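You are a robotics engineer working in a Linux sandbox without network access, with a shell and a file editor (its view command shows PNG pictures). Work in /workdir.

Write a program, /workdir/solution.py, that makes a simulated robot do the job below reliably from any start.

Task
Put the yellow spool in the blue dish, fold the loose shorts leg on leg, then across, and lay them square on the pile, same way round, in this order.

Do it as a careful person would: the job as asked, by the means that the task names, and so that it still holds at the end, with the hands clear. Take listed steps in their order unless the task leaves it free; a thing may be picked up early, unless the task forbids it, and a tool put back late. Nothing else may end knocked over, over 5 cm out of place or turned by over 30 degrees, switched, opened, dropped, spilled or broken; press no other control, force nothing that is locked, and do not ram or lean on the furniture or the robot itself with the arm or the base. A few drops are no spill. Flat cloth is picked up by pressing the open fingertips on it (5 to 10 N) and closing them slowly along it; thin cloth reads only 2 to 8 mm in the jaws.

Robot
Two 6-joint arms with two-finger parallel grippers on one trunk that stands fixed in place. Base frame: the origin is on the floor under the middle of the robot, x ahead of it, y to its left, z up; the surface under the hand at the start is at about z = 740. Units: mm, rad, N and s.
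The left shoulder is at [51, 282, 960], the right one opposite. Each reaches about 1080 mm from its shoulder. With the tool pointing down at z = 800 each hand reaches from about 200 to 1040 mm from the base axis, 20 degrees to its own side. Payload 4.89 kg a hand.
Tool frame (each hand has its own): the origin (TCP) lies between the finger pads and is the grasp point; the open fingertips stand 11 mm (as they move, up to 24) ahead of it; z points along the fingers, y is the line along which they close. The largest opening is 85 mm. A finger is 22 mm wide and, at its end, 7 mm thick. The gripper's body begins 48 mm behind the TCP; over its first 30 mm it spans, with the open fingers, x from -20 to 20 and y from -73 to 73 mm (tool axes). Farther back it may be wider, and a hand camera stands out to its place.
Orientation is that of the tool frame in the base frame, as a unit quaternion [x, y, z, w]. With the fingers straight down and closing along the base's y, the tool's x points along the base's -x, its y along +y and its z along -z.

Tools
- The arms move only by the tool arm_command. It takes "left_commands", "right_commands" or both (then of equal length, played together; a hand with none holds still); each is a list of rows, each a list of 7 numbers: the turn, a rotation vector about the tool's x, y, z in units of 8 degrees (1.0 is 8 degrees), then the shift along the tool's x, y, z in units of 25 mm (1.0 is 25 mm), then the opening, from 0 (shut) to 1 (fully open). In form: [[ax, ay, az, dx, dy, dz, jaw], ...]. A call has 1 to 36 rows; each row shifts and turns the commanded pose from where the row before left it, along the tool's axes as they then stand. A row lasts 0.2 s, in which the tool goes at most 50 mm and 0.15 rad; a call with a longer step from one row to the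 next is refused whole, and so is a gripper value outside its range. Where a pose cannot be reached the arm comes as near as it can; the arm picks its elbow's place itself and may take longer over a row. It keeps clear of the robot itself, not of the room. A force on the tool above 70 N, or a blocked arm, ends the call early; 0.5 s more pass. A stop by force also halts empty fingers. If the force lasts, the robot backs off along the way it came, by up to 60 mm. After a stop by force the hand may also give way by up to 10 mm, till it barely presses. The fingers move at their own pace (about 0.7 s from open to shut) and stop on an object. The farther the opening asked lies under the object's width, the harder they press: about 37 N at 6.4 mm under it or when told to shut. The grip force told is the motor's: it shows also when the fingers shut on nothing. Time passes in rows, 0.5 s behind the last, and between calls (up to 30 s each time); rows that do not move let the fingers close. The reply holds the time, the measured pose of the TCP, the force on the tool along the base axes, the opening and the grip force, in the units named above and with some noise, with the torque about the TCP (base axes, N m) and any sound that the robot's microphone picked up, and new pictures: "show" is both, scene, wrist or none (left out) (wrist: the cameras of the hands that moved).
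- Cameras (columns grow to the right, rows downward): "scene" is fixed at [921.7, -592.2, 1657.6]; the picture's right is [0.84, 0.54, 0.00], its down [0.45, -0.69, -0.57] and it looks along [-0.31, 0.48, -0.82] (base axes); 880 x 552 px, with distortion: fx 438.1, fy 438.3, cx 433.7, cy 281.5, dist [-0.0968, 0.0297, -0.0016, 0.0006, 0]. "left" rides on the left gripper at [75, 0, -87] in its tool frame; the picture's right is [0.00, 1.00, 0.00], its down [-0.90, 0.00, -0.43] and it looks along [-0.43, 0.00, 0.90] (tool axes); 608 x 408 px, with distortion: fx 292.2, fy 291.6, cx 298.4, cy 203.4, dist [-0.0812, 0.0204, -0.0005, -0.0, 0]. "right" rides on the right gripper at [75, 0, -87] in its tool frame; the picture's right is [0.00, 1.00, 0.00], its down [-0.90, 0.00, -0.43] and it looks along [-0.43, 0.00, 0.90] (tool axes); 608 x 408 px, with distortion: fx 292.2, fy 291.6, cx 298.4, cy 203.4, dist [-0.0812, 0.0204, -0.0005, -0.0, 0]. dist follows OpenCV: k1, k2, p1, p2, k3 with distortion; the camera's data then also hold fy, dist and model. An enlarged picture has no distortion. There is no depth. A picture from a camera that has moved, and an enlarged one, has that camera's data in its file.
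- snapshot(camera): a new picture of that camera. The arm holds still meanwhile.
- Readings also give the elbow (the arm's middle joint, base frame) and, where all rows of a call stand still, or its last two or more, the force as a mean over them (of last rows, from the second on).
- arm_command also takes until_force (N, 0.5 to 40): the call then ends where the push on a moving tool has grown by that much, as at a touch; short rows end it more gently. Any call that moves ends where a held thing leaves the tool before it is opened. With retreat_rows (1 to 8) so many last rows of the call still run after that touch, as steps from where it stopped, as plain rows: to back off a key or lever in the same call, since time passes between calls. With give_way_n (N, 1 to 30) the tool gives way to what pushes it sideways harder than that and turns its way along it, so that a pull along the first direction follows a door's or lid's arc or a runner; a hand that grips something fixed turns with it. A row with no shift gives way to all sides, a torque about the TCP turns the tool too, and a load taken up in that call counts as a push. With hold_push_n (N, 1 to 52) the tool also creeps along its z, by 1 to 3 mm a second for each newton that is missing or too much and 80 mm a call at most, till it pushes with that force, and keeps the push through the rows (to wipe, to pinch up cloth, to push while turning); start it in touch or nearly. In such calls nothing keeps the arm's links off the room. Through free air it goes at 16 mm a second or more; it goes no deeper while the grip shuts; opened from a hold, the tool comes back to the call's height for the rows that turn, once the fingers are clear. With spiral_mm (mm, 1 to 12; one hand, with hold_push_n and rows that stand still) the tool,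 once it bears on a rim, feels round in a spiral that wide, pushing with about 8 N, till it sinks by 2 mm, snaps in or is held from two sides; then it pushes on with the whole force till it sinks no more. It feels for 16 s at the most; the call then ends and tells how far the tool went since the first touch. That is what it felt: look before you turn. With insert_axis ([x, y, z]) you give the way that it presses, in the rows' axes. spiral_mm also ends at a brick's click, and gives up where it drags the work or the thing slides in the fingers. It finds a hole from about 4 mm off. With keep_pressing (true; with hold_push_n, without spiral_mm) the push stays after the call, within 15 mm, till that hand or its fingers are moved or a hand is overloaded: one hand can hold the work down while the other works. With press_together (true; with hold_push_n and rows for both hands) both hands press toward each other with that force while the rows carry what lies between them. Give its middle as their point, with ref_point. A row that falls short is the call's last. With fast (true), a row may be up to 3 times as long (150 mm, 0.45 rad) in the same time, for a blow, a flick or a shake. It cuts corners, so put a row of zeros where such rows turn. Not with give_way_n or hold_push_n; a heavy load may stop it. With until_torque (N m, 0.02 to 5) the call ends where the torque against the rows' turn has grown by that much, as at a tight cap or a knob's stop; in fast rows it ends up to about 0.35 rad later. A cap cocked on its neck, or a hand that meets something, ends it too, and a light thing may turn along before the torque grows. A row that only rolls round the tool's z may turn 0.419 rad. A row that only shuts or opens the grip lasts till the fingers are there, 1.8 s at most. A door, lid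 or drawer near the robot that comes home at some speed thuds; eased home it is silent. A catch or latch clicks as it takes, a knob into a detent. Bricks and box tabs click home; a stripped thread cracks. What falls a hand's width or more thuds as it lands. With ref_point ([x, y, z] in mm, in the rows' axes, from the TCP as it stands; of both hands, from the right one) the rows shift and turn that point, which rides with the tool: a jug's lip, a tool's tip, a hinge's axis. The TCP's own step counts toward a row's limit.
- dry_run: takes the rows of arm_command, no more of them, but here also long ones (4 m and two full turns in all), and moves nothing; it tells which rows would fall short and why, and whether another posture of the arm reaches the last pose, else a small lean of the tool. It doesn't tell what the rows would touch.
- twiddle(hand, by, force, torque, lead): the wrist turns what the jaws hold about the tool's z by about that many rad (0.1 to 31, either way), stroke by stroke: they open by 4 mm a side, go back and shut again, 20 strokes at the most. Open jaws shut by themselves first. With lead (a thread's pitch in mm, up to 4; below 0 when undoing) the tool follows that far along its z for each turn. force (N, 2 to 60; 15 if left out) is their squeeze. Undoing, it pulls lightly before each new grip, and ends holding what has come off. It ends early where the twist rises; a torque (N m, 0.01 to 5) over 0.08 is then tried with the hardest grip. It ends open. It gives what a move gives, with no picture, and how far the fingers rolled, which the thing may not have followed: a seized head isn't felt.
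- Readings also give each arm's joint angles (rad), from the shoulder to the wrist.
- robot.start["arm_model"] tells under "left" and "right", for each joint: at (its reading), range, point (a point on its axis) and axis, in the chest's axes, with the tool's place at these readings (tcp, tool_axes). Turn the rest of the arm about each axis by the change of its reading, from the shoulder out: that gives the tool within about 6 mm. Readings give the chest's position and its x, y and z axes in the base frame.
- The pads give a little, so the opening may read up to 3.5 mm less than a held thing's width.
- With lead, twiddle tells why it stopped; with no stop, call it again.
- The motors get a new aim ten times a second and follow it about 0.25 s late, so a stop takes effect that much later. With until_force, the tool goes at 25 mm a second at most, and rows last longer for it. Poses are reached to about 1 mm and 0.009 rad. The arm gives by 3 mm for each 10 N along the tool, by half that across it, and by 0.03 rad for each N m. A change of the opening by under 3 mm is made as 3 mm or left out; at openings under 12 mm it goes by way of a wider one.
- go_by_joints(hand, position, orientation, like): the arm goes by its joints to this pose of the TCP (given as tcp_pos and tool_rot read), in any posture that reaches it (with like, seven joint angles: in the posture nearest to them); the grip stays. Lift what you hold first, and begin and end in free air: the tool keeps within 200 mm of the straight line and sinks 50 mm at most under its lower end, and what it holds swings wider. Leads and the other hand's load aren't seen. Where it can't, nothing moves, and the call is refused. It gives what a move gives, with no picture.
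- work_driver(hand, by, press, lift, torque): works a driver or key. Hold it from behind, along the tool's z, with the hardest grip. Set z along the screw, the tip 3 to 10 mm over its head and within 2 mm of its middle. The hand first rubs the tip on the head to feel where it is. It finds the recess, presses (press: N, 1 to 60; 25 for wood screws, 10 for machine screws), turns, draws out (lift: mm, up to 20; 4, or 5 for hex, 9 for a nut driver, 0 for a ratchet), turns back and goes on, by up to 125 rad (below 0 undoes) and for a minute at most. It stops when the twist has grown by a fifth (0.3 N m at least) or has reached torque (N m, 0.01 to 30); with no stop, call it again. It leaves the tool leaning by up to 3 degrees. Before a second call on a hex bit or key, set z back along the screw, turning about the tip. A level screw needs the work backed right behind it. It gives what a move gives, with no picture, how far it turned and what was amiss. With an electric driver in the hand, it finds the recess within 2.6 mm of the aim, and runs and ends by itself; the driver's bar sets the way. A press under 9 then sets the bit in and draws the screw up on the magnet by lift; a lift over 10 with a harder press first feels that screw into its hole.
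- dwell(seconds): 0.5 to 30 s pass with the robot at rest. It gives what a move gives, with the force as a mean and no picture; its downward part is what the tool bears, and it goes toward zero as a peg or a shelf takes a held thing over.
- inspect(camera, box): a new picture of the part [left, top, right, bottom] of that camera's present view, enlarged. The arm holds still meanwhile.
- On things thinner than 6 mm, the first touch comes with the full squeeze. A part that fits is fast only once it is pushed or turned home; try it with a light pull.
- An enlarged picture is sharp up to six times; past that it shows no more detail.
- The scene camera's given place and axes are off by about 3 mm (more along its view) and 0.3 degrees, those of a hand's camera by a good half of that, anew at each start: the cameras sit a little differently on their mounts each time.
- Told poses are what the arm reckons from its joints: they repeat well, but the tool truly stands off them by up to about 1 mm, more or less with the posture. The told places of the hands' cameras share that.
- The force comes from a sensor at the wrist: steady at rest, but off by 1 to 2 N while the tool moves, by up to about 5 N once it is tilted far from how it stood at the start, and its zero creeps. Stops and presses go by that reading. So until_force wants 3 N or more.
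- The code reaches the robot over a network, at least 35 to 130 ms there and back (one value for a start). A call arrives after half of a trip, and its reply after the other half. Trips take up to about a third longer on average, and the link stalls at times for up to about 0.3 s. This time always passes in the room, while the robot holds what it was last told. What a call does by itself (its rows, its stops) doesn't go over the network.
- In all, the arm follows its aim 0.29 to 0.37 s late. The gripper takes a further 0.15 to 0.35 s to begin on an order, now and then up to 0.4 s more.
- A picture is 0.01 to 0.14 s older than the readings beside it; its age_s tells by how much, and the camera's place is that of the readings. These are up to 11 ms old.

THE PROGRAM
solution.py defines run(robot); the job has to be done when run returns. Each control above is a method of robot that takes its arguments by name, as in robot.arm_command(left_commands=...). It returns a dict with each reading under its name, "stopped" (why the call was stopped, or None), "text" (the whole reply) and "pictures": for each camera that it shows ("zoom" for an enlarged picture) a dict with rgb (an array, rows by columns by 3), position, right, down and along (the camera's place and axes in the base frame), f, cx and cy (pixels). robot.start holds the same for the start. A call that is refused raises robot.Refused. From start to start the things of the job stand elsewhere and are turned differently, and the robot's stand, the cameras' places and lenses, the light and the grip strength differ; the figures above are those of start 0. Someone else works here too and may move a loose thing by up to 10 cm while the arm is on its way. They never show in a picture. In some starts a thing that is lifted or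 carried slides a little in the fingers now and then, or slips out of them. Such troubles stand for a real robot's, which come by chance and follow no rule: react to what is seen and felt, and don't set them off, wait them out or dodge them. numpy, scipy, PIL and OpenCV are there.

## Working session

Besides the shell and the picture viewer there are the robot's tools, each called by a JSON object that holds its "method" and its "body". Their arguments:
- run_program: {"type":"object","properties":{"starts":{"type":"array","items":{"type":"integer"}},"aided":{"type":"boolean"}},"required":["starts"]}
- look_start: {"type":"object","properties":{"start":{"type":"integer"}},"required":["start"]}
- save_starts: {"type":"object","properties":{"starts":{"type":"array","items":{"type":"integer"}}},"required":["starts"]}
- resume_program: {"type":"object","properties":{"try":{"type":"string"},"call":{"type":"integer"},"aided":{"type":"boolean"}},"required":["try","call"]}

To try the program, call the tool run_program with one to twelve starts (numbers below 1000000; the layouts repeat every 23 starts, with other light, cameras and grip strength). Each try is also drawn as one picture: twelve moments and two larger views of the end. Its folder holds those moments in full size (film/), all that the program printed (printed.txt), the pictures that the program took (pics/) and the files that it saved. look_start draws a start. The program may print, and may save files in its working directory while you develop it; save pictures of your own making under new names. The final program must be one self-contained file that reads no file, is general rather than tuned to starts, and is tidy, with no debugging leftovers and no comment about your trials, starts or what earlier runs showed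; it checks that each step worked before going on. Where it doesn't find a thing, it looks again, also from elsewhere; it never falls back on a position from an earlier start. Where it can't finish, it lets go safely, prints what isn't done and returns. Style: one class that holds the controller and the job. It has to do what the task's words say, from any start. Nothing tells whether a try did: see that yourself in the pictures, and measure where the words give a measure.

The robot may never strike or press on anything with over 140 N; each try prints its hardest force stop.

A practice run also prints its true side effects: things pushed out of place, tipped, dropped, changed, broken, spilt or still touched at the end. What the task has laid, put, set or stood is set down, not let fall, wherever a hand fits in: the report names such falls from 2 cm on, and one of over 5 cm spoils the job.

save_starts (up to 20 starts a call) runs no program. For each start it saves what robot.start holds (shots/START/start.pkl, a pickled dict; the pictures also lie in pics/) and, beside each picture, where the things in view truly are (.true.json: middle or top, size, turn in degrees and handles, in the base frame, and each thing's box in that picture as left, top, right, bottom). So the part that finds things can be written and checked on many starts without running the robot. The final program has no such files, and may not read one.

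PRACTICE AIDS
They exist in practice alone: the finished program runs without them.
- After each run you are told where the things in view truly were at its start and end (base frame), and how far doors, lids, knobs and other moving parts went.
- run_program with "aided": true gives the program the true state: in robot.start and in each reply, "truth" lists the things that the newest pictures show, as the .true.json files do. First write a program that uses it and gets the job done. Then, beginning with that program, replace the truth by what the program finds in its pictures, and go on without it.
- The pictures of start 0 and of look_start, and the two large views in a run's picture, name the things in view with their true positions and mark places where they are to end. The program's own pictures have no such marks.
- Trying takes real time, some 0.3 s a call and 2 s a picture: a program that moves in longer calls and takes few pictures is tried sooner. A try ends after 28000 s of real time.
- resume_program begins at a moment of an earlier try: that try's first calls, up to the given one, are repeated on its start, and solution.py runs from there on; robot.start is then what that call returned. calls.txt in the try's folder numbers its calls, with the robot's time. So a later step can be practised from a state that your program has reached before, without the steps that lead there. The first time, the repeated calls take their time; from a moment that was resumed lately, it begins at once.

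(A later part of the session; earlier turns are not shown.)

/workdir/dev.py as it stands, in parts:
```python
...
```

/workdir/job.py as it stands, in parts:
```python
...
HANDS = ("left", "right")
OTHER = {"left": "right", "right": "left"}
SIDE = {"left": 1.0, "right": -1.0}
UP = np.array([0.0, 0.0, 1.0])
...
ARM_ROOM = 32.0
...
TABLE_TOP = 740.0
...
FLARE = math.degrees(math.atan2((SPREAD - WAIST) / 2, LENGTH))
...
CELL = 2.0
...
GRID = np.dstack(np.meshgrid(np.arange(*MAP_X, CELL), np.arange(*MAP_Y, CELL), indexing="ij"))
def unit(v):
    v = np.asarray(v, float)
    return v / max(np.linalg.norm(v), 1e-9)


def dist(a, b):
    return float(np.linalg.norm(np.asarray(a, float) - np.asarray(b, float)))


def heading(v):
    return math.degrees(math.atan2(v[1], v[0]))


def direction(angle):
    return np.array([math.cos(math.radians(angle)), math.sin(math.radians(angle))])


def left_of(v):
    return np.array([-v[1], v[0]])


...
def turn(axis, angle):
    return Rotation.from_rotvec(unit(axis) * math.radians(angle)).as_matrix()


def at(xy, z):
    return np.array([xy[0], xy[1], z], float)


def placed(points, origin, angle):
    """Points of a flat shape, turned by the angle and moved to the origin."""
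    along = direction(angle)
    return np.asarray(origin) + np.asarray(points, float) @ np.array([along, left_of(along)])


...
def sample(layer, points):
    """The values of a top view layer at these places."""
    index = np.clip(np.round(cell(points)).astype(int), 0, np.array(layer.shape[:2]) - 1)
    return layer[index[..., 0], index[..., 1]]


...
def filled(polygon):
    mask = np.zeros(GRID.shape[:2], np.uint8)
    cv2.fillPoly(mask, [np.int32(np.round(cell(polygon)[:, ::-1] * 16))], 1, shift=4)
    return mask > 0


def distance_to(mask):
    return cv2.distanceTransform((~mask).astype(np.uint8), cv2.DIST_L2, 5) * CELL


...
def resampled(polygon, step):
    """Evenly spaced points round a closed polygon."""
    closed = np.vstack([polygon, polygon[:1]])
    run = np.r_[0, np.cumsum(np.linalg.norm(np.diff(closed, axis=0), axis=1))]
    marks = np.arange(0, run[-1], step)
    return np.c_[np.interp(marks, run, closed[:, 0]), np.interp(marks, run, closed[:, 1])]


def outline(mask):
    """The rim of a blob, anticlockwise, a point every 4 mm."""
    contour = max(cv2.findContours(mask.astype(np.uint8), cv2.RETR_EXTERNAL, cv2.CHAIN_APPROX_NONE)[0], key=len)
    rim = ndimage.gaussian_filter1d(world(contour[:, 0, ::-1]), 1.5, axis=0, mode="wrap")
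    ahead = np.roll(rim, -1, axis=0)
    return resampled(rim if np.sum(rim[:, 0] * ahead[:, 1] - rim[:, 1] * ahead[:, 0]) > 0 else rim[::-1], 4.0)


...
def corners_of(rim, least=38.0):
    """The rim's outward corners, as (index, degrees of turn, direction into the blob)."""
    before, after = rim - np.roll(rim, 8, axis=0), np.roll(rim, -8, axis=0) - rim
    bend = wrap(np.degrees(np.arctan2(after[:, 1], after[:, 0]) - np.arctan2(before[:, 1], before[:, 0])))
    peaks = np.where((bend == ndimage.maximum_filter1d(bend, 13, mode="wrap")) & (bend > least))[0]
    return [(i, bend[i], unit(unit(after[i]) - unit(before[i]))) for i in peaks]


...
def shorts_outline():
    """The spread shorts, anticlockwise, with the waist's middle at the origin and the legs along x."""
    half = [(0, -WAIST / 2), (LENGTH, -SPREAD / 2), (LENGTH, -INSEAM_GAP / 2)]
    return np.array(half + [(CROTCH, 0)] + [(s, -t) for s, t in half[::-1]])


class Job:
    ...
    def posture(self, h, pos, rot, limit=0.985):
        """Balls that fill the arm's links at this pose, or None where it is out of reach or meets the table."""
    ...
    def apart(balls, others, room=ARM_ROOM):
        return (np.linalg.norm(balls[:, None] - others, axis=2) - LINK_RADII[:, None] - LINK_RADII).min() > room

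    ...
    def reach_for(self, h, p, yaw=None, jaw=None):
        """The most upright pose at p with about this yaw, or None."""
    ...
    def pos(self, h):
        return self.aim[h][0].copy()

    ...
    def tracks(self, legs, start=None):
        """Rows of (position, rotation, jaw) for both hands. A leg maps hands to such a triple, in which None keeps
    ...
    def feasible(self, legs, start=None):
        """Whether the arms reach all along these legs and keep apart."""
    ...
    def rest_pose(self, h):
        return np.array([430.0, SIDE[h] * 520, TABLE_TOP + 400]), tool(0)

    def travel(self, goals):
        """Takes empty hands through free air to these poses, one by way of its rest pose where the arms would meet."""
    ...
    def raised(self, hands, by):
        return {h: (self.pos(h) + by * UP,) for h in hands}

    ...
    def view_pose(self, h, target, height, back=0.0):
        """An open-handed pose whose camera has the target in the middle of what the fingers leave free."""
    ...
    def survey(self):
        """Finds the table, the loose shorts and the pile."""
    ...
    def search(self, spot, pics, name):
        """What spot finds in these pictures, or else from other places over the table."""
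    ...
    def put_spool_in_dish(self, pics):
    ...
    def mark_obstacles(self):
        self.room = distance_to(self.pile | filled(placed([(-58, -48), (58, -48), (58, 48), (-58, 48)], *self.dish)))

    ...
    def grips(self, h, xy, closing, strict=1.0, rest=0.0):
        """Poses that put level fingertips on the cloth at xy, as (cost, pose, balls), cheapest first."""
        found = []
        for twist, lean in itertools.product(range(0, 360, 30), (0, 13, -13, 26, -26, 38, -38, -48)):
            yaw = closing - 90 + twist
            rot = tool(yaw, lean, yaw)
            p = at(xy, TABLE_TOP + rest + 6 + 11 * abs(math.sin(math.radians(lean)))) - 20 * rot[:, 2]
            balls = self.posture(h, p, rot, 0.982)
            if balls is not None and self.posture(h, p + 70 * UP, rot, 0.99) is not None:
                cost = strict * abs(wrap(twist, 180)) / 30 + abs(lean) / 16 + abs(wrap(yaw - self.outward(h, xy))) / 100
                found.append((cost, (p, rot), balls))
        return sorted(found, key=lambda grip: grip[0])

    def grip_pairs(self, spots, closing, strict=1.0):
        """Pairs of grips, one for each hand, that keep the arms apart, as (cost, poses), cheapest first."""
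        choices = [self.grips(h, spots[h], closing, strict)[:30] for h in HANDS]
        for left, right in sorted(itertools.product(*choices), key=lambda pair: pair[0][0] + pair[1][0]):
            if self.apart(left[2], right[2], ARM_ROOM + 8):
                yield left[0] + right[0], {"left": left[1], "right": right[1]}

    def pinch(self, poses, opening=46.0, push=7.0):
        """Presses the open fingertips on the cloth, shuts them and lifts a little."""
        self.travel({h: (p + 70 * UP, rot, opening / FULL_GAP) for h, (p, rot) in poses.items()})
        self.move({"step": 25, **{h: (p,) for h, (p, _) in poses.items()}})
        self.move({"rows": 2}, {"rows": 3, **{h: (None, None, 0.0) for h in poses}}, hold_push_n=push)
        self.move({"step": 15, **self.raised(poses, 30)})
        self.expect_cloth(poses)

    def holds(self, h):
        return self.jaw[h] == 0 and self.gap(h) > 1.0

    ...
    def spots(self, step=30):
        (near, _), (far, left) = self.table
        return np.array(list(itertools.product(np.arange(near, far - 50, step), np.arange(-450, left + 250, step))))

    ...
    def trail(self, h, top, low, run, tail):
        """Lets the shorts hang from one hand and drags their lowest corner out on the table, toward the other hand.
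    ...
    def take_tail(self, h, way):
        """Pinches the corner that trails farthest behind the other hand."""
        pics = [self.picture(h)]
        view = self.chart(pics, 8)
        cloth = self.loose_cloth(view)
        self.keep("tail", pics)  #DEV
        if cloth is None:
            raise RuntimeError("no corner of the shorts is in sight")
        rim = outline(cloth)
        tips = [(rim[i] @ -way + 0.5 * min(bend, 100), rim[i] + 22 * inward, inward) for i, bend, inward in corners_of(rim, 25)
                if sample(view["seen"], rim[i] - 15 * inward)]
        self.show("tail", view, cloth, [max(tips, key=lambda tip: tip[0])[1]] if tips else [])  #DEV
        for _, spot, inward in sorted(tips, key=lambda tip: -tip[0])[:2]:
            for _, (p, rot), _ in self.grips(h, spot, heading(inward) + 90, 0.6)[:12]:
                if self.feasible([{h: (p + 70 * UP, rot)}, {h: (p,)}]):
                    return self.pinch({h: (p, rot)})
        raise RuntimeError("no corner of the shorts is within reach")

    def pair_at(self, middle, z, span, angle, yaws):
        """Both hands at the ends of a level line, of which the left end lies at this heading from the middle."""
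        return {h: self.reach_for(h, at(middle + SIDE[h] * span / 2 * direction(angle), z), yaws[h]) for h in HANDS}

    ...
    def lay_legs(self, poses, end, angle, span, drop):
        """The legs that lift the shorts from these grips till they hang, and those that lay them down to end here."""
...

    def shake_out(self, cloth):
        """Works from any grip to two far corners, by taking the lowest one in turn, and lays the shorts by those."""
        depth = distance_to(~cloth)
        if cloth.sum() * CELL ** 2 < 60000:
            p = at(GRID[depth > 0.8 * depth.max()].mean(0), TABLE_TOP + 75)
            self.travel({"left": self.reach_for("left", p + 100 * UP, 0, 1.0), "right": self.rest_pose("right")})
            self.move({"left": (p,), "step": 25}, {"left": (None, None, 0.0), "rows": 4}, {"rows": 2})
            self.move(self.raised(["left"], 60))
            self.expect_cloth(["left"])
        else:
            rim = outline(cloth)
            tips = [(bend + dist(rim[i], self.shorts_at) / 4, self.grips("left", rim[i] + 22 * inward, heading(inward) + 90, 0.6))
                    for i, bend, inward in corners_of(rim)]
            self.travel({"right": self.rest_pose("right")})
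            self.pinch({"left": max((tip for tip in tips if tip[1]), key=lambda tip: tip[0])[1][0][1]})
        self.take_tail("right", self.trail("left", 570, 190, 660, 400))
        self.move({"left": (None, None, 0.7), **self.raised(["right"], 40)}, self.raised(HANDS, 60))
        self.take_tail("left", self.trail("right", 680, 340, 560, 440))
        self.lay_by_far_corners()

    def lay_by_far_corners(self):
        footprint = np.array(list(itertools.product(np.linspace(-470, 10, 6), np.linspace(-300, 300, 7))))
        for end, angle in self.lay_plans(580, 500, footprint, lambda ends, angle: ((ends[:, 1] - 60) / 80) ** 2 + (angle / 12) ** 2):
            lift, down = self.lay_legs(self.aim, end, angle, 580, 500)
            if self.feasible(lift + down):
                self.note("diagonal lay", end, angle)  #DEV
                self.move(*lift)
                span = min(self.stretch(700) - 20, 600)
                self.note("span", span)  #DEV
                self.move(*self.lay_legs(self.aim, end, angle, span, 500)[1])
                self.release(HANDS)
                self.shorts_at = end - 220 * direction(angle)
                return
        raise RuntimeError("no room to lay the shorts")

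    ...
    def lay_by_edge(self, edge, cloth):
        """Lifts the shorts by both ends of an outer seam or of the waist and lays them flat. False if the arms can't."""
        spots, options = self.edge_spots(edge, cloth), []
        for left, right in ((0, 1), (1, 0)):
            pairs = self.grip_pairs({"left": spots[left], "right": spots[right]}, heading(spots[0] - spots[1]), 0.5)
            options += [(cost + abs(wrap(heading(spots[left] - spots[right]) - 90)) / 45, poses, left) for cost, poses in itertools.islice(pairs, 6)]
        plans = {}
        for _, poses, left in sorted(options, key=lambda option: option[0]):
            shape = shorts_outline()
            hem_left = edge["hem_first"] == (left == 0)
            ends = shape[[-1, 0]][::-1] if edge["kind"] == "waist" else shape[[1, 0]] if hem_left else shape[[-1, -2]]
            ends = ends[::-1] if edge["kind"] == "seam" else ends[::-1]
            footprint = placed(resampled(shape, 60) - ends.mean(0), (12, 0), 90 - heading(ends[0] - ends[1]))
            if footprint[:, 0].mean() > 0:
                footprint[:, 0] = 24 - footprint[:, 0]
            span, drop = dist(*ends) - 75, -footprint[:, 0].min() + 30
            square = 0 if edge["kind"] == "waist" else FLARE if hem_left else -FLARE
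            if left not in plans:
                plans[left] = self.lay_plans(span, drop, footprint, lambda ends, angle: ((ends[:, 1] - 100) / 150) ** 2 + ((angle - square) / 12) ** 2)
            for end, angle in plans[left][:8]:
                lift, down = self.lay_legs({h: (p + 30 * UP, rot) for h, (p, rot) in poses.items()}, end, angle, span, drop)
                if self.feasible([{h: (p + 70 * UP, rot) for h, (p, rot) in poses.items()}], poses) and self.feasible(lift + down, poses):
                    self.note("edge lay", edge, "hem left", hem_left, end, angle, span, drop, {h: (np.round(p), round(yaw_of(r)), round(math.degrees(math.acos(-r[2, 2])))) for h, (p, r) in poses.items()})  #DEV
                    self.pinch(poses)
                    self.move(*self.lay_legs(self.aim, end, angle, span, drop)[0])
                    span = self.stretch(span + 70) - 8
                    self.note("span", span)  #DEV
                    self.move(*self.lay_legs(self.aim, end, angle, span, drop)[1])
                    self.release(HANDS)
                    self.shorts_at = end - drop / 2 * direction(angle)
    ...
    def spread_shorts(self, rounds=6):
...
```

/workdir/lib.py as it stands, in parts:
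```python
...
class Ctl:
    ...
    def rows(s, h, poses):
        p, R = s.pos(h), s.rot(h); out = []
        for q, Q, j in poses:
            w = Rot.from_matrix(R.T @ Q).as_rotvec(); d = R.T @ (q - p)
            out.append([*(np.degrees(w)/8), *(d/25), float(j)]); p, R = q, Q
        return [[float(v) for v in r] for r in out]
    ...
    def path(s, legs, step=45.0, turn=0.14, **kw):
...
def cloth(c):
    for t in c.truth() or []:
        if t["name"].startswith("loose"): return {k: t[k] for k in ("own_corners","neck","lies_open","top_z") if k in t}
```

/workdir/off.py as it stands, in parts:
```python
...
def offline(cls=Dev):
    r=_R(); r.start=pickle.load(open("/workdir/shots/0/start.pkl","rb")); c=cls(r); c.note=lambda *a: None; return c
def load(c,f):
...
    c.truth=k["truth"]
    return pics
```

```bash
                if not any(self.lay_by_edge(edge, cloth) for edge in edges[:3]):
                    self.shake_out(cloth)
            except RuntimeError as error:
                self.note("ERROR", error)  #DEV
                self.put_down()
EOF
cat > dev.py <<'EOF'
import time, pickle, os, json
from job import *
import job
np.set_printoptions(precision=1, suppress=True, linewidth=250)
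class DevMixin:
    def model(self):
        return self.robot.start.get("arm_model") or pickle.load(open("/workdir/shots/0/start.pkl","rb"))["arm_model"]
    t0 = time.time(); count = 0; calls = 0; truth = None
    def note(self, *a):
        with open("log.txt", "a") as f: print(f"[{time.time()-self.t0:5.0f} {self.state['clock']:6.1f}]", *a, file=f)
    def log_move(self, commands, options, miss):
        r = self.state; hs = [k[:-9] for k in commands]
        self.note(" cmd", len(next(iter(commands.values()))), options or "", " ".join(f"{h[0].upper()}{np.round(self.measured(h)[0]).astype(int).tolist()} g{self.gap(h)} F{r[h+'_wrist_force']}" for h in hs), f"miss {miss:.0f}", r["stopped"] or "",
                  " | ".join(l for l in r["text"].split("\n") if l.split(":")[0] not in r and not l.startswith("pic") and l.strip())[:300])
    def true_cloth(self):
        for t in self.truth or []:
            if t["name"].startswith("loose"): return t
    def show(self, name, view, mask=None, marks=(), lines=()):
        im = np.clip(view["tint"]*np.float32([200,185,160])*1.15, 0, 255).astype(np.uint8); im[~view["seen"]] = (40,0,40)
        im = np.ascontiguousarray(im[..., ::-1])
        if mask is not None:
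            cs,_ = cv2.findContours(mask.astype(np.uint8), cv2.RETR_LIST, cv2.CHAIN_APPROX_NONE); cv2.drawContours(im, cs, -1, (0,160,0), 1)
        for m in marks:
            c = cell(m); cv2.drawMarker(im, (int(c[1]), int(c[0])), (0,255,255), cv2.MARKER_CROSS, 12, 1)
        for l in lines:
            cv2.polylines(im, [np.int32(np.round(cell(l)[:, ::-1]))], True, (0,0,255), 1)
        t = self.true_cloth()
        if t and "own_corners" in t:
            for p, col in zip(t["own_corners"]+[t["neck"]], [(0,0,255),(0,128,255),(255,255,0),(255,0,0),(255,0,255)]):
                c = cell(p); cv2.circle(im, (int(c[1]), int(c[0])), 4, col, -1)
            self.note("truth", name, t["own_corners"], t["neck"], t["lies_open"], t["top_z"])
        self.count += 1
        if self.table is not None:
            a, b = np.maximum(cell(self.table[0]-40).astype(int),0), cell(self.table[1]+40).astype(int); im = im[a[0]:b[0], a[1]:b[1]]
        cv2.imwrite(f"m_{self.count:02d}_{name}.png", im[::-1, ::-1])
    def keep(self, name, pics):
        self.count += 1
        pickle.dump({"thing": [{k: v for k, v in p.items() if k not in ("tint", "warmth")} for p in pics], "truth": self.truth, "mem": {k: getattr(self, k, None) for k in MEM},
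                     "state": {k:v for k,v in self.state.items() if k!="pictures"}}, open(f"k_{self.count:02d}_{name}.pkl","wb"))
        self.note("kept", self.count, name)
    def recall(self, f):
        k = pickle.load(open(f, "rb"))
        for n, v in k.get("mem", {"table": k.get("table")}).items(): setattr(self, n, v)
        if self.pile is not None and self.dish is not None: self.mark_obstacles()
        return k
MEM = ("table", "dish", "pile", "shorts_at", "target")
class Dev(DevMixin, Job): pass
EOF
cat > off.py <<'EOF'
from dev import *
import glob
class _R:
    def snapshot(self, camera): return {"pictures": {camera: self.pic}}
def offline(cls=Dev):
    r=_R(); r.start=pickle.load(open("/workdir/shots/0/start.pkl","rb")); c=cls(r); c.note=lambda *a: None; return c
def load(c,f):
    k=c.recall(f); c.state.update(k["state"]); pics=[]
    c.aim={h:c.measured(h) for h in HANDS}
    for p in k["thing"]:
        c.robot.pic=p; c.clear_pixels=lambda *a: p["clear"]; pics.append(c.picture("left"))
    c.truth=k["truth"]
    return pics
EOF
cat > v/t.py <<'EOF'
import sys; sys.path.insert(0,"/workdir")
from off import *
c=offline()
for f in sorted(glob.glob("/workdir/runs/005*/k_*laid.pkl")):
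    pics=load(c,f); v=c.chart(pics); m=max(blobs(c.cloth_in(v),20000),key=lambda b:GRID[b][:,1].mean())
    t=time.time(); e=c.edges(v,m); t1=time.time(); ft=c.fit(shorts_outline(),m)
    print(f, ft, round(t1-t,2), round(time.time()-t1,2), c.true_cloth()["own_corners"])
    for x in e: print("   ",x["kind"],round(x["score"],2),x["ends"].tolist(),x["hem_first"],x["info"])
EOF
python3 v/t.py
```

```text
/workdir/runs/005_start0/k_06_laid.pkl (array([726.2, 332.4]), -91.43847541458341, np.float64(226.20805954676766)) 0.04 1.06 [[471.0, 287.0, 754.0], [844.0, -134.0, 741.0], [825.0, 92.0, 741.0], [942.0, 291.0, 743.0]]
    seam 1.09 [[940.5498267394232, 302.29003769600354], [473.7885585130001, 286.5646641861013]] False (467, 0.04, np.float64(0.92), 14, 93, 76)
/workdir/runs/005_start1/k_08_laid.pkl (array([889.4, 464.6]), -120.03411508577717, np.float64(192.16916590872924)) 0.04 0.85 [[881.0, -81.0, 756.0], [573.0, 359.0, 742.0], [751.0, 488.0, 742.0], [666.0, 327.0, 780.0]]
    seam 0.92 [[572.7632785067675, 304.32140860323256], [888.008819318018, -77.7805130934573]] True (495, 0.01, np.float64(0.77), -12, 54, 98)
/workdir/runs/005_start4/k_08_laid.pkl (array([574.5, 320.4]), -23.419670663135317, np.float64(208.546222244725)) 0.04 0.87 [[546.0, 196.0, 741.0], [767.0, 307.0, 779.0], [845.0, 202.0, 758.0], [901.0, 92.0, 799.0]]
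    seam 0.67 [[515.2604804923483, 189.91058166416582], [947.2854597327848, 89.29290827973034]] True (444, 0.1, np.float64(0.76), -13, 70, 102)
/workdir/runs/005_start6/k_08_laid.pkl (array([ 708.5, -145.9]), 90.50852201651374, np.float64(225.96292867324433)) 0.05 0.96 [[482.0, -67.0, 741.0], [807.0, 352.0, 753.0], [713.0, 48.0, 741.0], [874.0, -137.0, 757.0]]
    seam 0.56 [[469.15363251682743, -78.0], [891.3531053899272, -132.19586411641117]] True (426, 0.08, np.float64(0.87), -13, 60, 85)
```

```bash
cd /workdir; python3 - <<'EOF'
s=open("job.py").read()
a=s.index("            shape = shorts_outline()\n            hem_left")
b=s.index("            if left not in plans:")
s=s[:a]+'''            shape = shorts_outline()
            hem_left = edge["hem_first"] == (left == 0)
            ends = shape[[0, -1]] if edge["kind"] == "waist" else shape[[-1, -2]]
            footprint = placed(resampled(shape, 60) - ends.mean(0), (12, 0), 90 - heading(ends[0] - ends[1])) * (1, -1 if hem_left else 1)
            span, drop = dist(*ends) - 75, 30 - footprint[:, 0].min()
            square = 0 if edge["kind"] == "waist" else -FLARE if hem_left else FLARE
'''+s[b:]
s=s.replace('''        self.move({"rows": 2}, {"rows": 3, **{h: (None, None, 0.0) for h in poses}}, hold_push_n=push)
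''','''        slack = {h: 0.0 for h in poses}
        if len(poses) == 2:
            line = unit(self.pos("left") - self.pos("right"))
            slack = {h: -SIDE[h] * line * 0.35 * opening * abs(line @ poses[h][1][:, 1]) for h in poses}
        self.move({"rows": 2}, {"rows": 3, **{h: (self.pos(h) + slack[h], None, 0.0) for h in poses}}, hold_push_n=push)
''')
open("job.py","w").write(s)
EOF
cat > v/t.py <<'EOF'
import sys; sys.path.insert(0,"/workdir")
from off import *
class F(Dev):
    def move(self,*legs,**o):
        ok=self.feasible(legs)
        if not ok: print("   INFEASIBLE move", [{h:(np.round(v[0]) if v and v[0] is not None else None) for h,v in l.items() if h in HANDS} for l in legs])
        for h,t in self.tracks(legs).items(): self.aim[h]=t[-1][:2]; self.jaw[h]=t[-1][2]
    def expect_cloth(self,h): pass
    def show(self,*a,**k): pass
    def stretch(self,m): return m-30
    def take_tail(self,h,way):
        spot=self.pos(OTHER[h])[:2]-430*way
        for _, (p, rot), _ in self.grips(h, spot, heading(way)+90, 0.6)[:12]:
            if self.feasible([{h: (p + 70 * UP, rot)}, {h: (p,)}]): return self.pinch({h:(p,rot)})
        print("  no tail grip",spot)
for d in sorted(glob.glob("/workdir/runs/006*")):
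    c=offline(F); pics=load(c,d+"/k_02_start.pkl"); c.look_from=lambda *a: pics; t=time.time()
    c.survey(); c.dish=c.search(c.spot_dish,pics,"dish"); c.mark_obstacles()
    print(d[-8:],c.table.tolist(),c.shorts_at,GRID[c.pile].mean(0),c.dish[0]); c.note=lambda *a: print("    ",*[x for x in a if not isinstance(x,dict)])
    m=filled(c.shorts_at+np.array([110*direction(a) for a in range(0,360,30)]))
    try: c.shake_out(m)
    except RuntimeError as e: print("   ERR",e); continue
    line=c.pos("left")[:2]-c.pos("right")[:2]; way=-left_of(unit(line))
    for h in HANDS:
        W=c.pos(h)[:2]+20*way; H=W-460*way; ends=np.array([W,H] if h=="left" else [H,W]); n=-SIDE[h]*240*left_of(way)
        aim=dict(c.aim); c.aim={x:c.view_pose(x,(650,SIDE[x]*200+100),660)[:2] for x in HANDS}
        print("   seam",h,W,H,c.lay_by_edge({"kind":"seam","ends":ends,"hem_first":h=="right"},filled(np.array([W,H,H+n,W+n])))); c.aim=aim
    print("  t",round(time.time()-t,1))
EOF
python3 v/t.py 2>&1 | cut -c1-230 | grep -v span
```

```text
6_start1 [[256.0, -900.0], [954.0, 700.0]] [458.9 374. ] [ 421.9 -529.7] [ 697.3 -322.2]
     trail left [466. 420.] 90.0 0.0
     trail right [ 436. -330.] -90.0 0.0
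     diagonal lay [881.  75.] 0
     edge lay hem left False [881. 100.] 5 404.5049530505394 566.414205652714
   seam left [901. 375.] [441. 375.] True
     edge lay hem left True [881. 100.] -5 404.5049530505394 566.414205652714
   seam right [ 901. -225.] [ 441. -225.] True
  t 2.0
_start10 [[254.0, -1154.0], [1004.0, 446.0]] [546.5 -20. ] [ 476.5 -743.4] [ 747.9 -575.6]
     trail left [494. 450.] 90.0 0.0
     trail right [ 614. -450.] -90.0 0.0
     diagonal lay [879.  50.] 0
     edge lay hem left False [904.  50.] 10 404.5049530505394 566.414205652714
   seam left [899. 350.] [439. 350.] True
   seam right [ 899. -250.] [ 439. -250.] False
  t 2.4
_start12 [[256.0, -946.0], [952.0, 648.0]] [487.6 271.8] [ 398.3 -511.1] [ 699.5 -372. ]
     trail left [526. 510.] 90.0 0.0
     trail right [ 526. -360.] -90.0 0.0
     diagonal lay [856.  50.] 0
     edge lay hem left False [881. 100.] 0 404.5049530505394 566.414205652714
   seam left [876. 350.] [416. 350.] True
     edge lay hem left True [881. 100.] 0 404.5049530505394 566.414205652714
   seam right [ 876. -250.] [ 416. -250.] True
  t 1.5
_start17 [[446.0, -948.0], [1202.0, 646.0]] [657.  231.9] [ 785.  -552.4] [ 728.6 -117.2]
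     trail left [596. 480.] 90.0 0.12168175214445442
     trail right [1046. -120.] -45.0 6.544703027012426
     diagonal lay [946. 250.] -5
   seam left [992.1 547.1] [533.8 587.2] False
     edge lay hem left True [971.  25.] -10 404.5049530505394 566.414205652714
   seam right [939.8 -50.6] [481.5 -10.5] True
  t 0.6
_start19 [[296.0, -946.0], [1052.0, 648.0]] [598.4 269.5] [ 576.5 -591.3] [ 796.7 -370. ]
     trail left [536. 480.] 90.0 0.0
     trail right [ 506. -360.] -90.0 0.0
     diagonal lay [921.  50.] 0
     edge lay hem left False [896.  75.] 5 404.5049530505394 566.414205652714
   seam left [941. 350.] [481. 350.] True
     edge lay hem left True [921.  50.] -10 404.5049530505394 566.414205652714
   seam right [ 941. -250.] [ 481. -250.] True
  t 1.4
6_start2 [[256.0, -996.0], [1006.0, 600.0]] [566.7 185.9] [ 639.9 -687.4] [ 532.3 -297.1]
     trail left [556. 480.] 90.0 0.0
     trail right [ 436. -300.] -90.0 0.0
     diagonal lay [856.  75.] -5
   seam left [902.1 372.1] [443.8 412.2] False
     edge lay hem left False [906.  50.] 10 404.5049530505394 566.414205652714
   seam right [ 849.8 -225.6] [ 391.5 -185.5] True
  t 2.0
_start21 [[254.0, -950.0], [954.0, 650.0]] [490.9 305.3] [ 456.2 -484.5] [ 698.4 -371.6]
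     trail left [554. 480.] 90.0 0.0
     trail right [ 524. -360.] -90.0 0.0
     diagonal lay [879.  50.] 0
     edge lay hem left False [879. 100.] 5 404.5049530505394 566.414205652714
   seam left [899. 350.] [439. 350.] True
   seam right [ 899. -250.] [ 439. -250.] False
  t 2.1
_start22 [[348.0, -998.0], [1104.0, 598.0]] [691.2 182.5] [ 703.2 -659.4] [ 848.1 -419.9]
     trail left [498. 510.] 90.0 0.0
     trail right [ 558. -390.] -90.0 0.0
     diagonal lay [873.  50.] 0
     edge lay hem left False [898.  75.] 5 404.5049530505394 566.414205652714
   seam left [893. 350.] [433. 350.] True
     edge lay hem left False [898.  75.] 5 404.5049530505394 566.414205652714
   seam right [ 893. -250.] [ 433. -250.] True
  t 1.8
6_start3 [[254.0, -900.0], [948.0, 692.0]] [399.7 280. ] [ 421.1 -508.2] [ 692.8 -322.4]
     trail left [524. 510.] 90.0 0.0
     trail right [ 434. -360.] -90.0 0.0
     diagonal lay [854.  75.] 0
   seam left [874. 375.] [414. 375.] False
     edge lay hem left True [879. 100.] 0 404.5049530505394 566.414205652714
   seam right [ 874. -225.] [ 414. -225.] True
  t 1.9
6_start6 [[296.0, -1002.0], [1052.0, 598.0]] [577.7 272.3] [ 524.1 -639.9] [ 795.4 -422.2]
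     trail left [476. 540.] 90.0 0.0
     trail right [ 506. -390.] -90.0 0.0
     diagonal lay [821.  50.] 0
   seam left [841. 350.] [381. 350.] False
     edge lay hem left True [921.  50.] -10 404.5049530505394 566.414205652714
   seam right [ 841. -250.] [ 381. -250.] True
  t 1.7
6_start7 [[392.0, -1198.0], [1152.0, 404.0]] [671.7 -48.9] [ 590.5 -699.2] [ 893.6 -621.7]
     trail left [542. 420.] 90.0 0.21862531640612
     trail right [ 572. -450.] -90.0 0.0
     diagonal lay [917.  50.] 0
     edge lay hem left False [917.  50.] 10 404.5049530505394 566.414205652714
   seam left [937. 350.] [477. 350.] True
     edge lay hem left True [917.  50.] -10 404.5049530505394 566.414205652714
   seam right [ 937. -250.] [ 477. -250.] True
  t 0.9
6_start8 [[298.0, -946.0], [1054.0, 650.0]] [557.3 283.7] [ 640.6 -512.1] [ 585. -160.]
     trail left [448. 510.] 90.0 0.0
     trail right [ 448. -180.] -90.0 3.011482024249581
     diagonal lay [923. 175.] -10
   seam left [994.8 467. ] [541.8 546.8] False
     edge lay hem left True [923. 150.] -15 404.5049530505394 566.414205652714
   seam right [ 890.6 -123.9] [437.6 -44. ] True
  t 1.7
```

```bash
cd /workdir; cat > v/t2.py <<'EOF'
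import sys; sys.path.insert(0,"/workdir")
from off import *
c=offline(); pics=load(c,"/workdir/runs/006_start6/k_02_start.pkl")
def why(legs,start):
    if any(p is None for l in legs for p in l.values()): return "none"
    t=c.tracks(legs,start)
    for i,row in enumerate(zip(*t.values())):
        b=[c.posture(h,p,r,0.994) for h,(p,r,_) in zip(HANDS,row)]
        if b[0] is None: return f"L{i}"
        if b[1] is None: return f"R{i}"
        if not c.apart(*b): return f"hit{i}"
    return "ok"
for x,y in [(841,350),(874,375),(900,420),(950,420),(899,-250),(850,-250)]:
  for far in HANDS:
    sp={far:np.array([x-20.,y-14*np.sign(y)]),OTHER[far]:np.array([x-440.,y-14*np.sign(y)])}
    pr=list(itertools.islice(c.grip_pairs(sp,0,0.5),12)); out=[]
    for cost,poses in pr:
        lift,down=c.lay_legs({h: (p + 30 * UP, rot) for h, (p, rot) in poses.items()},np.array([900,75.]),5,405,566)
        out.append((round(cost,1),why([{h: (p + 70 * UP, rot) for h, (p, rot) in poses.items()}],poses),why(lift,poses)))
    print(x,y,"far",far,out)
EOF
python3 v/t2.py | cut -c1-330
```

```text
841 350 far left [(2.2, 'hit0', 'L20'), (2.3, 'hit1', 'ok'), (2.4, 'hit1', 'ok'), (2.5, 'hit0', 'L20'), (2.6, 'hit1', 'ok'), (2.6, 'hit1', 'ok'), (2.7, 'ok', 'ok'), (2.7, 'hit0', 'ok'), (2.7, 'ok', 'ok'), (2.7, 'hit1', 'ok'), (2.8, 'ok', 'L19'), (2.8, 'ok', 'L18')]
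841 350 far right []
874 375 far left [(2.3, 'hit1', 'ok'), (2.4, 'hit0', 'ok'), (2.6, 'hit1', 'ok'), (2.6, 'hit1', 'ok'), (2.7, 'hit0', 'ok'), (2.7, 'hit1', 'ok'), (2.7, 'ok', 'ok'), (2.8, 'hit1', 'L20'), (2.8, 'ok', 'L20'), (2.9, 'hit1', 'ok'), (2.9, 'hit1', 'ok'), (2.9, 'ok', 'ok')]
874 375 far right []
900 420 far left [(2.8, 'hit1', 'ok'), (2.8, 'hit1', 'L20'), (3.0, 'hit1', 'ok'), (3.0, 'hit1', 'L20'), (3.2, 'hit1', 'ok'), (3.2, 'hit1', 'ok'), (3.2, 'hit1', 'ok'), (3.2, 'hit1', 'ok'), (3.4, 'hit1', 'ok'), (3.4, 'ok', 'ok'), (3.5, 'ok', 'ok'), (3.5, 'ok', 'L20')]
900 420 far right []
950 420 far left [(3.6, 'ok', 'ok'), (3.6, 'ok', 'L20'), (3.6, 'ok', 'ok'), (3.6, 'ok', 'L20'), (3.8, 'ok', 'ok'), (3.8, 'ok', 'L20'), (3.8, 'ok', 'ok'), (3.8, 'ok', 'ok'), (3.8, 'ok', 'L20'), (4.0, 'ok', 'ok'), (4.0, 'ok', 'ok'), (4.0, 'ok', 'ok')]
950 420 far right []
899 -250 far left [(5.7, 'ok', 'L1'), (5.9, 'ok', 'L1'), (6.1, 'ok', 'L1'), (6.2, 'ok', 'L1'), (6.4, 'ok', 'L1'), (6.5, 'ok', 'L1'), (6.6, 'ok', 'L1'), (6.6, 'ok', 'L1'), (6.6, 'ok', 'L1'), (6.8, 'ok', 'L1'), (6.8, 'ok', 'L1'), (6.8, 'ok', 'L1')]
899 -250 far right [(1.9, 'hit1', 'ok'), (2.1, 'hit0', 'ok'), (2.1, 'hit1', 'ok'), (2.2, 'hit1', 'R18'), (2.3, 'hit1', 'ok'), (2.3, 'hit0', 'ok'), (2.3, 'hit1', 'ok'), (2.4, 'hit1', 'R18'), (2.5, 'hit1', 'ok'), (2.6, 'hit1', 'ok'), (2.7, 'hit1', 'ok'), (2.7, 'ok', 'ok')]
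850 -250 far left [(2.9, 'ok', 'ok'), (3.1, 'ok', 'ok'), (3.3, 'ok', 'ok'), (3.4, 'ok', 'ok'), (3.5, 'ok', 'ok'), (3.6, 'ok', 'ok'), (3.7, 'ok', 'ok'), (3.7, 'ok', 'ok'), (3.7, 'ok', 'ok'), (3.8, 'ok', 'ok'), (3.8, 'ok', 'ok'), (3.8, 'ok', 'ok')]
850 -250 far right [(1.9, 'ok', 'ok'), (2.1, 'hit1', 'ok'), (2.1, 'ok', 'ok'), (2.1, 'hit0', 'ok'), (2.1, 'hit1', 'ok'), (2.1, 'ok', 'R18'), (2.3, 'ok', 'ok'), (2.3, 'ok', 'ok'), (2.3, 'hit1', 'ok'), (2.3, 'hit0', 'ok'), (2.3, 'hit1', 'ok'), (2.3, 'ok', 'R18')]
```

```bash
cd /workdir; python3 - <<'EOF'
s=open("job.py").read()
s=s.replace('''            balls = self.posture(h, p, rot, 0.982)
            if balls is not None and self.posture(h, p + 70 * UP, rot, 0.99) is not None:
''','''            balls = [self.posture(h, p + rise * UP, rot, 0.982) for rise in (0, 70)]
            if balls[0] is not None and balls[1] is not None:
''')
s=s.replace('''            if self.apart(left[2], right[2], ARM_ROOM + 8):''','''            if all(self.apart(*balls, ARM_ROOM + 4) for balls in zip(left[2], right[2])):''')
s=s.replace('''self.grips(h, spots[h], closing, strict)[:30]''','''self.grips(h, spots[h], closing, strict)[:40]''')
s=s.replace("itertools.islice(pairs, 6)","itertools.islice(pairs, 12)")
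s=s.replace('''if self.feasible([{h: (p + 70 * UP, rot) for h, (p, rot) in poses.items()}], poses) and self.feasible(lift + down, poses):''','''if self.feasible(lift + down, poses):''')
s=s.replace("for end, angle in plans[left][:8]:","for end, angle in plans[left][:5]:")
a=s.index("    def shake_out(self, cloth):"); b=s.index("    def lay_by_far_corners")
s=s[:a]+'''    def shake_out(self, cloth, known=None):
        """Works from any grip to two far corners, by taking the lowest one in turn, and lays the shorts by those.
        A corner that is known to be a true one saves the first turn."""
        self.travel({"right": self.rest_pose("right")})
        if cloth.sum() * CELL ** 2 < 60000:
            depth = distance_to(~cloth)
            p = at(GRID[depth > 0.8 * depth.max()].mean(0), TABLE_TOP + 75)
            self.travel({"left": self.reach_for("left", p + 100 * UP, 0, 1.0)})
            self.move({"left": (p,), "step": 25}, {"left": (None, None, 0.0), "rows": 4}, {"rows": 2})
            self.move(self.raised(["left"], 60))
            self.expect_cloth(["left"])
        else:
            rim = outline(cloth)
            tips = sorted(corners_of(rim), key=lambda c: -c[1] - dist(rim[c[0]], self.shorts_at) / 4 if known is None else dist(rim[c[0]], known))
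            self.pinch_corner("left", [(rim[i], inward) for i, _, inward in tips])
        if known is None:
            self.take_tail("right", self.trail("left", 570, 190, 660, 400))
            self.move({"left": (None, None, 0.7), **self.raised(["right"], 40)}, self.raised(HANDS, 60))
        holder = "left" if self.holds("left") else "right"
        self.take_tail(OTHER[holder], self.trail(holder, 680, 340, 560, 440))
        self.lay_by_far_corners()

'''+s[b:]
a=s.index("        tips = [(rim[i] @ -way"); b=s.index("    def pair_at")
s=s[:a]+'''        tips = [(rim[i] @ way - 0.5 * min(bend, 100), rim[i], inward) for i, bend, inward in corners_of(rim, 25)
                if sample(view["seen"], rim[i] - 15 * inward)]
        self.show("tail", view, cloth, [min(tips, key=lambda tip: tip[0])[1]] if tips else [])  #DEV
        self.pinch_corner(h, [tip[1:] for tip in sorted(tips, key=lambda tip: tip[0])[:2]])

    def pinch_corner(self, h, corners):
        """Pinches the first of these corners, each a tip and the direction into the cloth, that the hand can get at."""
        for tip, inward in corners:
            for _, (p, rot), _ in self.grips(h, tip + 22 * inward, heading(inward) + 90, 0.6)[:12]:
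                if self.feasible([{h: (p,)}], {**self.aim, h: (p + 70 * UP, rot)}):
                    return self.pinch({h: (p, rot)})
        raise RuntimeError("no corner of the shorts is within reach")

'''+s[b:]
s=s.replace('''                    self.shake_out(cloth)
''','''                    seams = [edge["ends"][0 if edge["hem_first"] else 1] for edge in edges if edge["kind"] == "seam"]
                    self.shake_out(cloth, *seams[:1])
''')
open("job.py","w").write(s)
EOF
python3 v/t.py 2>&1 | cut -c1-230 | grep  "False$\|INFEA\|ERR\|Error\|_start\|no tail"
cat > solution.py <<'EOF'
import sys
sys.path.insert(0, "/workdir")
from dev import *
def run(robot):
    j = Dev(robot)
    j.put_spool_in_dish(j.survey()); j.mark_obstacles()
    j.spread_shorts(4)
EOF
```

```text
6_start1 [[256.0, -900.0], [954.0, 700.0]] [458.9 374. ] [ 421.9 -529.7] [ 697.3 -322.2]
_start10 [[254.0, -1154.0], [1004.0, 446.0]] [546.5 -20. ] [ 476.5 -743.4] [ 747.9 -575.6]
_start12 [[256.0, -946.0], [952.0, 648.0]] [487.6 271.8] [ 398.3 -511.1] [ 699.5 -372. ]
_start17 [[446.0, -948.0], [1202.0, 646.0]] [657.  231.9] [ 785.  -552.4] [ 728.6 -117.2]
   seam left [992.1 547.1] [533.8 587.2] False
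_start19 [[296.0, -946.0], [1052.0, 648.0]] [598.4 269.5] [ 576.5 -591.3] [ 796.7 -370. ]
6_start2 [[256.0, -996.0], [1006.0, 600.0]] [566.7 185.9] [ 639.9 -687.4] [ 532.3 -297.1]
_start21 [[254.0, -950.0], [954.0, 650.0]] [490.9 305.3] [ 456.2 -484.5] [ 698.4 -371.6]
_start22 [[348.0, -998.0], [1104.0, 598.0]] [691.2 182.5] [ 703.2 -659.4] [ 848.1 -419.9]
6_start3 [[254.0, -900.0], [948.0, 692.0]] [399.7 280. ] [ 421.1 -508.2] [ 692.8 -322.4]
6_start6 [[296.0, -1002.0], [1052.0, 598.0]] [577.7 272.3] [ 524.1 -639.9] [ 795.4 -422.2]
6_start7 [[392.0, -1198.0], [1152.0, 404.0]] [671.7 -48.9] [ 590.5 -699.2] [ 893.6 -621.7]
6_start8 [[298.0, -946.0], [1054.0, 650.0]] [557.3 283.7] [ 640.6 -512.1] [ 585. -160.]
   seam left [994.8 467. ] [541.8 546.8] False
```

{"method": "run_program", "body": {"starts": [0,1,7,8,17,4], "aided": true}}

```text
start 0: the program ran to its end; ended at 192 s after 85 calls; force stops 0; side effects: none; picture: runs/009_start0/film.png
truly, at the start (base frame, mm): yellow spool middle [540.0, -40.0, 758.0], turned -140.0 degrees; fold dish top [848.0, -370.0, 744.0], turned -90.0 degrees; loose pinstripe shorts middle [645.0, 306.0, 776.0], its own corners (two of the hem, then the upper outer ends) [[594.0, 303.0, 741.0], [634.0, 191.0, 741.0], [743.0, 212.0, 744.0], [721.0, 361.0, 742.0]], the middle of its top edge [686.0, 239.0, 741.0], 17% lying open
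truly, at the end (base frame, mm): yellow spool middle [850.0, -367.0, 762.0], turned 90.0 degrees; fold dish top [848.0, -370.0, 744.0], turned -90.0 degrees; loose pinstripe shorts middle [711.0, 108.0, 747.0], its own corners (two of the hem, then the upper outer ends) [[390.0, -54.0, 753.0], [905.0, -124.0, 757.0], [922.0, 252.0, 750.0], [575.0, 219.0, 748.0]], the middle of its top edge [743.0, 220.0, 742.0], 71% lying open; blue dish middle [848.0, -370.0, 751.0], turned -90.0 degrees

start 1: the program ran to its end; ended at 186 s after 84 calls; force stops 2, the hardest at 75 N; side effects: none; picture: runs/009_start1/film.png
truly, at the start (base frame, mm): yellow spool middle [432.0, -47.0, 758.0], turned 99.0 degrees; fold dish top [698.0, -320.0, 744.0], turned -90.0 degrees; loose pinstripe shorts middle [459.0, 385.0, 776.0], its own corners (two of the hem, then the upper outer ends) [[408.0, 389.0, 741.0], [432.0, 273.0, 741.0], [543.0, 279.0, 744.0], [541.0, 429.0, 742.0]], the middle of its top edge [491.0, 313.0, 741.0], 17% lying open; blue dish middle [698.0, -320.0, 751.0], turned -90.0 degrees
truly, at the end (base frame, mm): yellow spool middle [693.0, -324.0, 762.0], turned -151.0 degrees; fold dish top [698.0, -320.0, 744.0], turned -90.0 degrees; loose pinstripe shorts middle [727.0, 154.0, 748.0], its own corners (two of the hem, then the upper outer ends) [[370.0, 93.0, 744.0], [896.0, -107.0, 778.0], [974.0, 265.0, 786.0], [663.0, 160.0, 741.0]], the middle of its top edge [818.0, 206.0, 741.0], 66% lying open; folded pinstripe shorts middle [435.0, -541.0, 764.0], turned -82.0 degrees; folded pinstripe shorts middle [420.0, -552.0, 748.0], turned -84.0 degrees

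start 7: the program ran to its end; ended at 192 s after 80 calls; force stops 0; side effects: none; picture: runs/009_start7/film.png
truly, at the start (base frame, mm): yellow spool middle [759.0, -353.0, 758.0], turned -121.0 degrees; fold dish top [898.0, -620.0, 744.0], turned -90.0 degrees; loose pinstripe shorts middle [673.0, -33.0, 776.0], its own corners (two of the hem, then the upper outer ends) [[628.0, -10.0, 741.0], [606.0, -126.0, 741.0], [710.0, -163.0, 744.0], [767.0, -24.0, 742.0]], the middle of its top edge [675.0, -111.0, 741.0], 17% lying open; folded pinstripe shorts middle [604.0, -709.0, 764.0], turned -88.0 degrees; folded pinstripe shorts middle [585.0, -723.0, 748.0], turned -91.0 degrees
truly, at the end (base frame, mm): yellow spool middle [899.0, -617.0, 762.0], turned 90.0 degrees; fold dish top [898.0, -620.0, 744.0], turned -90.0 degrees; loose pinstripe shorts middle [715.0, 55.0, 747.0], its own corners (two of the hem, then the upper outer ends) [[478.0, 312.0, 756.0], [475.0, -61.0, 749.0], [898.0, -48.0, 791.0], [906.0, 202.0, 780.0]], the middle of its top edge [938.0, 26.0, 751.0], 71% lying open

start 8: the program ran to its end; ended at 195 s after 85 calls; force stops 0; side effects: none; picture: runs/009_start8/film.png
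truly, at the start (base frame, mm): yellow spool middle [357.0, -123.0, 758.0], turned 108.0 degrees; fold dish top [588.0, -161.0, 744.0], turned -179.0 degrees; loose pinstripe shorts middle [555.0, 299.0, 776.0], its own corners (two of the hem, then the upper outer ends) [[504.0, 300.0, 741.0], [536.0, 186.0, 741.0], [646.0, 199.0, 744.0], [634.0, 349.0, 742.0]], the middle of its top edge [592.0, 230.0, 741.0], 17% lying open; blue dish middle [588.0, -161.0, 751.0], turned -179.0 degrees
truly, at the end (base frame, mm): yellow spool middle [591.0, -160.0, 762.0], turned 1.0 degrees; fold dish top [588.0, -161.0, 744.0], turned -179.0 degrees; loose pinstripe shorts middle [666.0, 155.0, 749.0], its own corners (two of the hem, then the upper outer ends) [[441.0, -67.0, 742.0], [496.0, 390.0, 743.0], [824.0, 314.0, 765.0], [784.0, -3.0, 753.0]], the middle of its top edge [793.0, 149.0, 746.0], 72% lying open; blue dish middle [588.0, -161.0, 751.0], turned -179.0 degrees

start 17: the program ran to its end; ended at 202 s after 79 calls; force stops 0; side effects: none; picture: runs/009_start17/film.png
truly, at the start (base frame, mm): yellow spool middle [706.0, -243.0, 758.0], turned -6.0 degrees; fold dish top [731.0, -117.0, 744.0], turned 172.0 degrees; loose pinstripe shorts middle [653.0, 250.0, 776.0], its own corners (two of the hem, then the upper outer ends) [[602.0, 250.0, 741.0], [634.0, 137.0, 741.0], [745.0, 151.0, 744.0], [732.0, 301.0, 742.0]], the middle of its top edge [690.0, 181.0, 741.0], 17% lying open; blue dish middle [731.0, -117.0, 751.0], turned 172.0 degrees
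truly, at the end (base frame, mm): yellow spool middle [729.0, -118.0, 762.0], turned 172.0 degrees; fold dish top [731.0, -117.0, 744.0], turned 172.0 degrees; loose pinstripe shorts middle [778.0, 303.0, 747.0], its own corners (two of the hem, then the upper outer ends) [[856.0, 10.0, 798.0], [409.0, 294.0, 746.0], [780.0, 575.0, 756.0], [968.0, 403.0, 774.0]], the middle of its top edge [926.0, 469.0, 752.0], 69% lying open; blue dish middle [731.0, -117.0, 751.0], turned 172.0 degrees

start 4: the program ran to its end; ended at 321 s after 116 calls; force stops 0; side effects: none; picture: runs/009_start4/film.png
truly, at the start (base frame, mm): yellow spool middle [692.0, 98.0, 758.0], turned 2.0 degrees; fold dish top [848.0, -270.0, 744.0], turned -90.0 degrees; loose pinstripe shorts middle [643.0, 362.0, 776.0], its own corners (two of the hem, then the upper outer ends) [[592.0, 358.0, 741.0], [632.0, 248.0, 741.0], [741.0, 269.0, 744.0], [718.0, 417.0, 742.0]], the middle of its top edge [685.0, 296.0, 741.0], 17% lying open; blue dish middle [848.0, -270.0, 751.0], turned -90.0 degrees
truly, at the end (base frame, mm): yellow spool middle [848.0, -273.0, 762.0], turned -149.0 degrees; fold dish top [848.0, -270.0, 744.0], turned -90.0 degrees; loose pinstripe shorts middle [777.0, 128.0, 747.0], its own corners (two of the hem, then the upper outer ends) [[946.0, -200.0, 752.0], [983.0, 438.0, 756.0], [573.0, 325.0, 742.0], [635.0, -7.0, 744.0]], the middle of its top edge [564.0, 136.0, 742.0], 70% lying open; blue dish middle [848.0, -270.0, 751.0], turned -90.0 degrees; folded pinstripe shorts middle [706.0, -531.0, 764.0], turned -74.0 degrees; folded pinstripe shorts middle [690.0, -538.0, 748.0], turned -77.0 degrees
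```

```bash
cd /workdir; cat > crop.py <<'EOF'
import sys, glob, cv2, numpy as np
# rows of top views, one row per run, cropped to the work zone
out, pat, w = sys.argv[1], sys.argv[2], int(sys.argv[3]); rows = []
for d in sys.argv[4:]:
    ims = []
    for f in sorted(glob.glob(d + "/m_*.png")):
        if not any(p in f.split("/")[-1] for p in pat.split(",")): continue
        im = cv2.imread(f); im = im[:, :600]; im = cv2.copyMakeBorder(im, 0, max(0, 420 - im.shape[0]), 0, 0, cv2.BORDER_CONSTANT)[:420]
        im = cv2.resize(im, (w, int(w * 0.7)), interpolation=cv2.INTER_AREA)
        cv2.putText(im, d.split("start")[-1] + " " + f.split("/")[-1][2:-4], (3, 14), 0, 0.45, (0, 255, 255), 1); ims.append(im)
    n = 1920 // w
    for i in range(0, len(ims), n): rows.append(np.hstack(ims[i:i + n]))
W = max(r.shape[1] for r in rows)
cv2.imwrite(out, np.vstack([cv2.copyMakeBorder(r, 0, 0, 0, W - r.shape[1], cv2.BORDER_CONSTANT) for r in rows]))
EOF
python3 crop.py v/s.jpg tail,look 320 runs/009_start*; grep -v " cmd\|kept\|truth" runs/009_start0/log.txt | cut -c1-420; grep -h "ERROR\|error" runs/009*/log.txt | cut -c1-300
```

```text
[    6    2.4] [[350.0, -946.0], [1106.0, 646.0]] False
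[   10    4.1] [[350.0, -946.0], [1106.0, 646.0]] False
[   16    6.3] [[348.0, -946.0], [1106.0, 648.0]] True
[   29   16.4] spool (array([540.7, -40.4]), 129.82244378999695) dish (array([ 849.7, -370.9]), 90.04292179271579)
[   46   27.0] over dish 1221 785 0
[   60   34.3] spool (array([ 852.5, -367.6]), -179.74372659443944) dish (array([ 849.5, -370.6]), 89.92237854003906)
[   69   37.8] fit [351.3 301.7] -22.72511984502801 315.00132788933587 area 41032 edges []
[  147   51.2] trail left [528. 480.] 90.0 0.0
[  428   72.6] trail right [ 528. -450.] -90.0 0.0
[  749   95.5] diagonal lay [848.  50.] 0
[  872  102.4] span 600
[ 1000  112.8] fit [583.6 277.9] -61.97940212884408 258.84997365744397 area 173964 edges [{'kind': 'waist', 'score': np.float64(1.1868200956282544), 'ends': array([[ 448.8,  220.9],
       [ 479.8, -127.7]]), 'hem_first': np.False_, 'info': (350, 0.02, np.float64(0.89), 90, 82, 76)}, {'kind': 'seam', 'score': np.float64(0.9733946446713674), 'ends': array([[880.8, 358.3],
       [448.8, 220.9]]), 'hem_first': np.True_, 'info': (453, 0.04, np.float64(0.85), -15, 104, 82)}]
[ 1001  112.8] edge lay {'kind': 'waist', 'score': np.float64(1.1868200956282544), 'ends': array([[ 448.8,  220.9],
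       [ 479.8, -127.7]]), 'hem_first': np.False_, 'info': (350, 0.02, np.float64(0.89), 90, 82, 76)} hem left False [848. 100.] 0 295.0 488.00000000000006 {'left': (array([464., 202., 766.]), 5, 0), 'right': (array([ 492., -106.,  766.]), 5, 0)}
[ 1173  126.8] span 283.2173415166068
[ 1348  138.2] fit [930.9 108.1] -175.17688896268803 62.94238973842455 area 188364 edges [{'kind': 'waist', 'score': np.float64(0.9813108424432084), 'ends': array([[888.5, -62.8],
       [860.9, 280. ]]), 'hem_first': np.False_, 'info': (344, 0.01, np.float64(0.86), 87, 48, 50)}]
[ 1348  138.2] edge lay {'kind': 'waist', 'score': np.float64(0.9813108424432084), 'ends': array([[888.5, -62.8],
       [860.9, 280. ]]), 'hem_first': np.False_, 'info': (344, 0.01, np.float64(0.86), 87, 48, 50)} hem left True [848. 100.] 0 295.0 488.00000000000006 {'left': (array([848., 258., 766.]), 5, 0), 'right': (array([872., -44., 766.]), 5, 0)}
[ 1599  155.2] span 283.6007716039174
[ 1837  166.5] fit [927.1  97.3] -178.7993715369392 73.85134521311822 area 187664 edges [{'kind': 'seam', 'score': np.float64(0.7922719116244812), 'ends': array([[875.6, 253.9],
       [457.4, 364.4]]), 'hem_first': np.False_, 'info': (433, 0.04, np.float64(0.87), 11, 65, 65)}]
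[ 1838  166.5] edge lay {'kind': 'seam', 'score': np.float64(0.7922719116244812), 'ends': array([[875.6, 253.9],
       [457.4, 364.4]]), 'hem_first': np.False_, 'info': (433, 0.04, np.float64(0.87), 11, 65, 65)} hem left False [898.  75.] 5 404.5049530505394 566.414205652714 {'left': (array([849., 249., 768.]), -45, 13), 'right': (array([473., 342., 768.]), 75, 13)}
[ 2138  183.9] span 382.27700419061335
[ 1852  157.0] ERROR stopped in row 12 (left hand): the force on the tool passed its limit at 70 N (the readings are from after the stop); the commanded pose is now the measured one
[ 1894  178.2] ERROR stopped in row 13 (left hand): the force on the tool passed its limit at 75 N (the readings are from after the stop); the commanded pose is now the measured one
```

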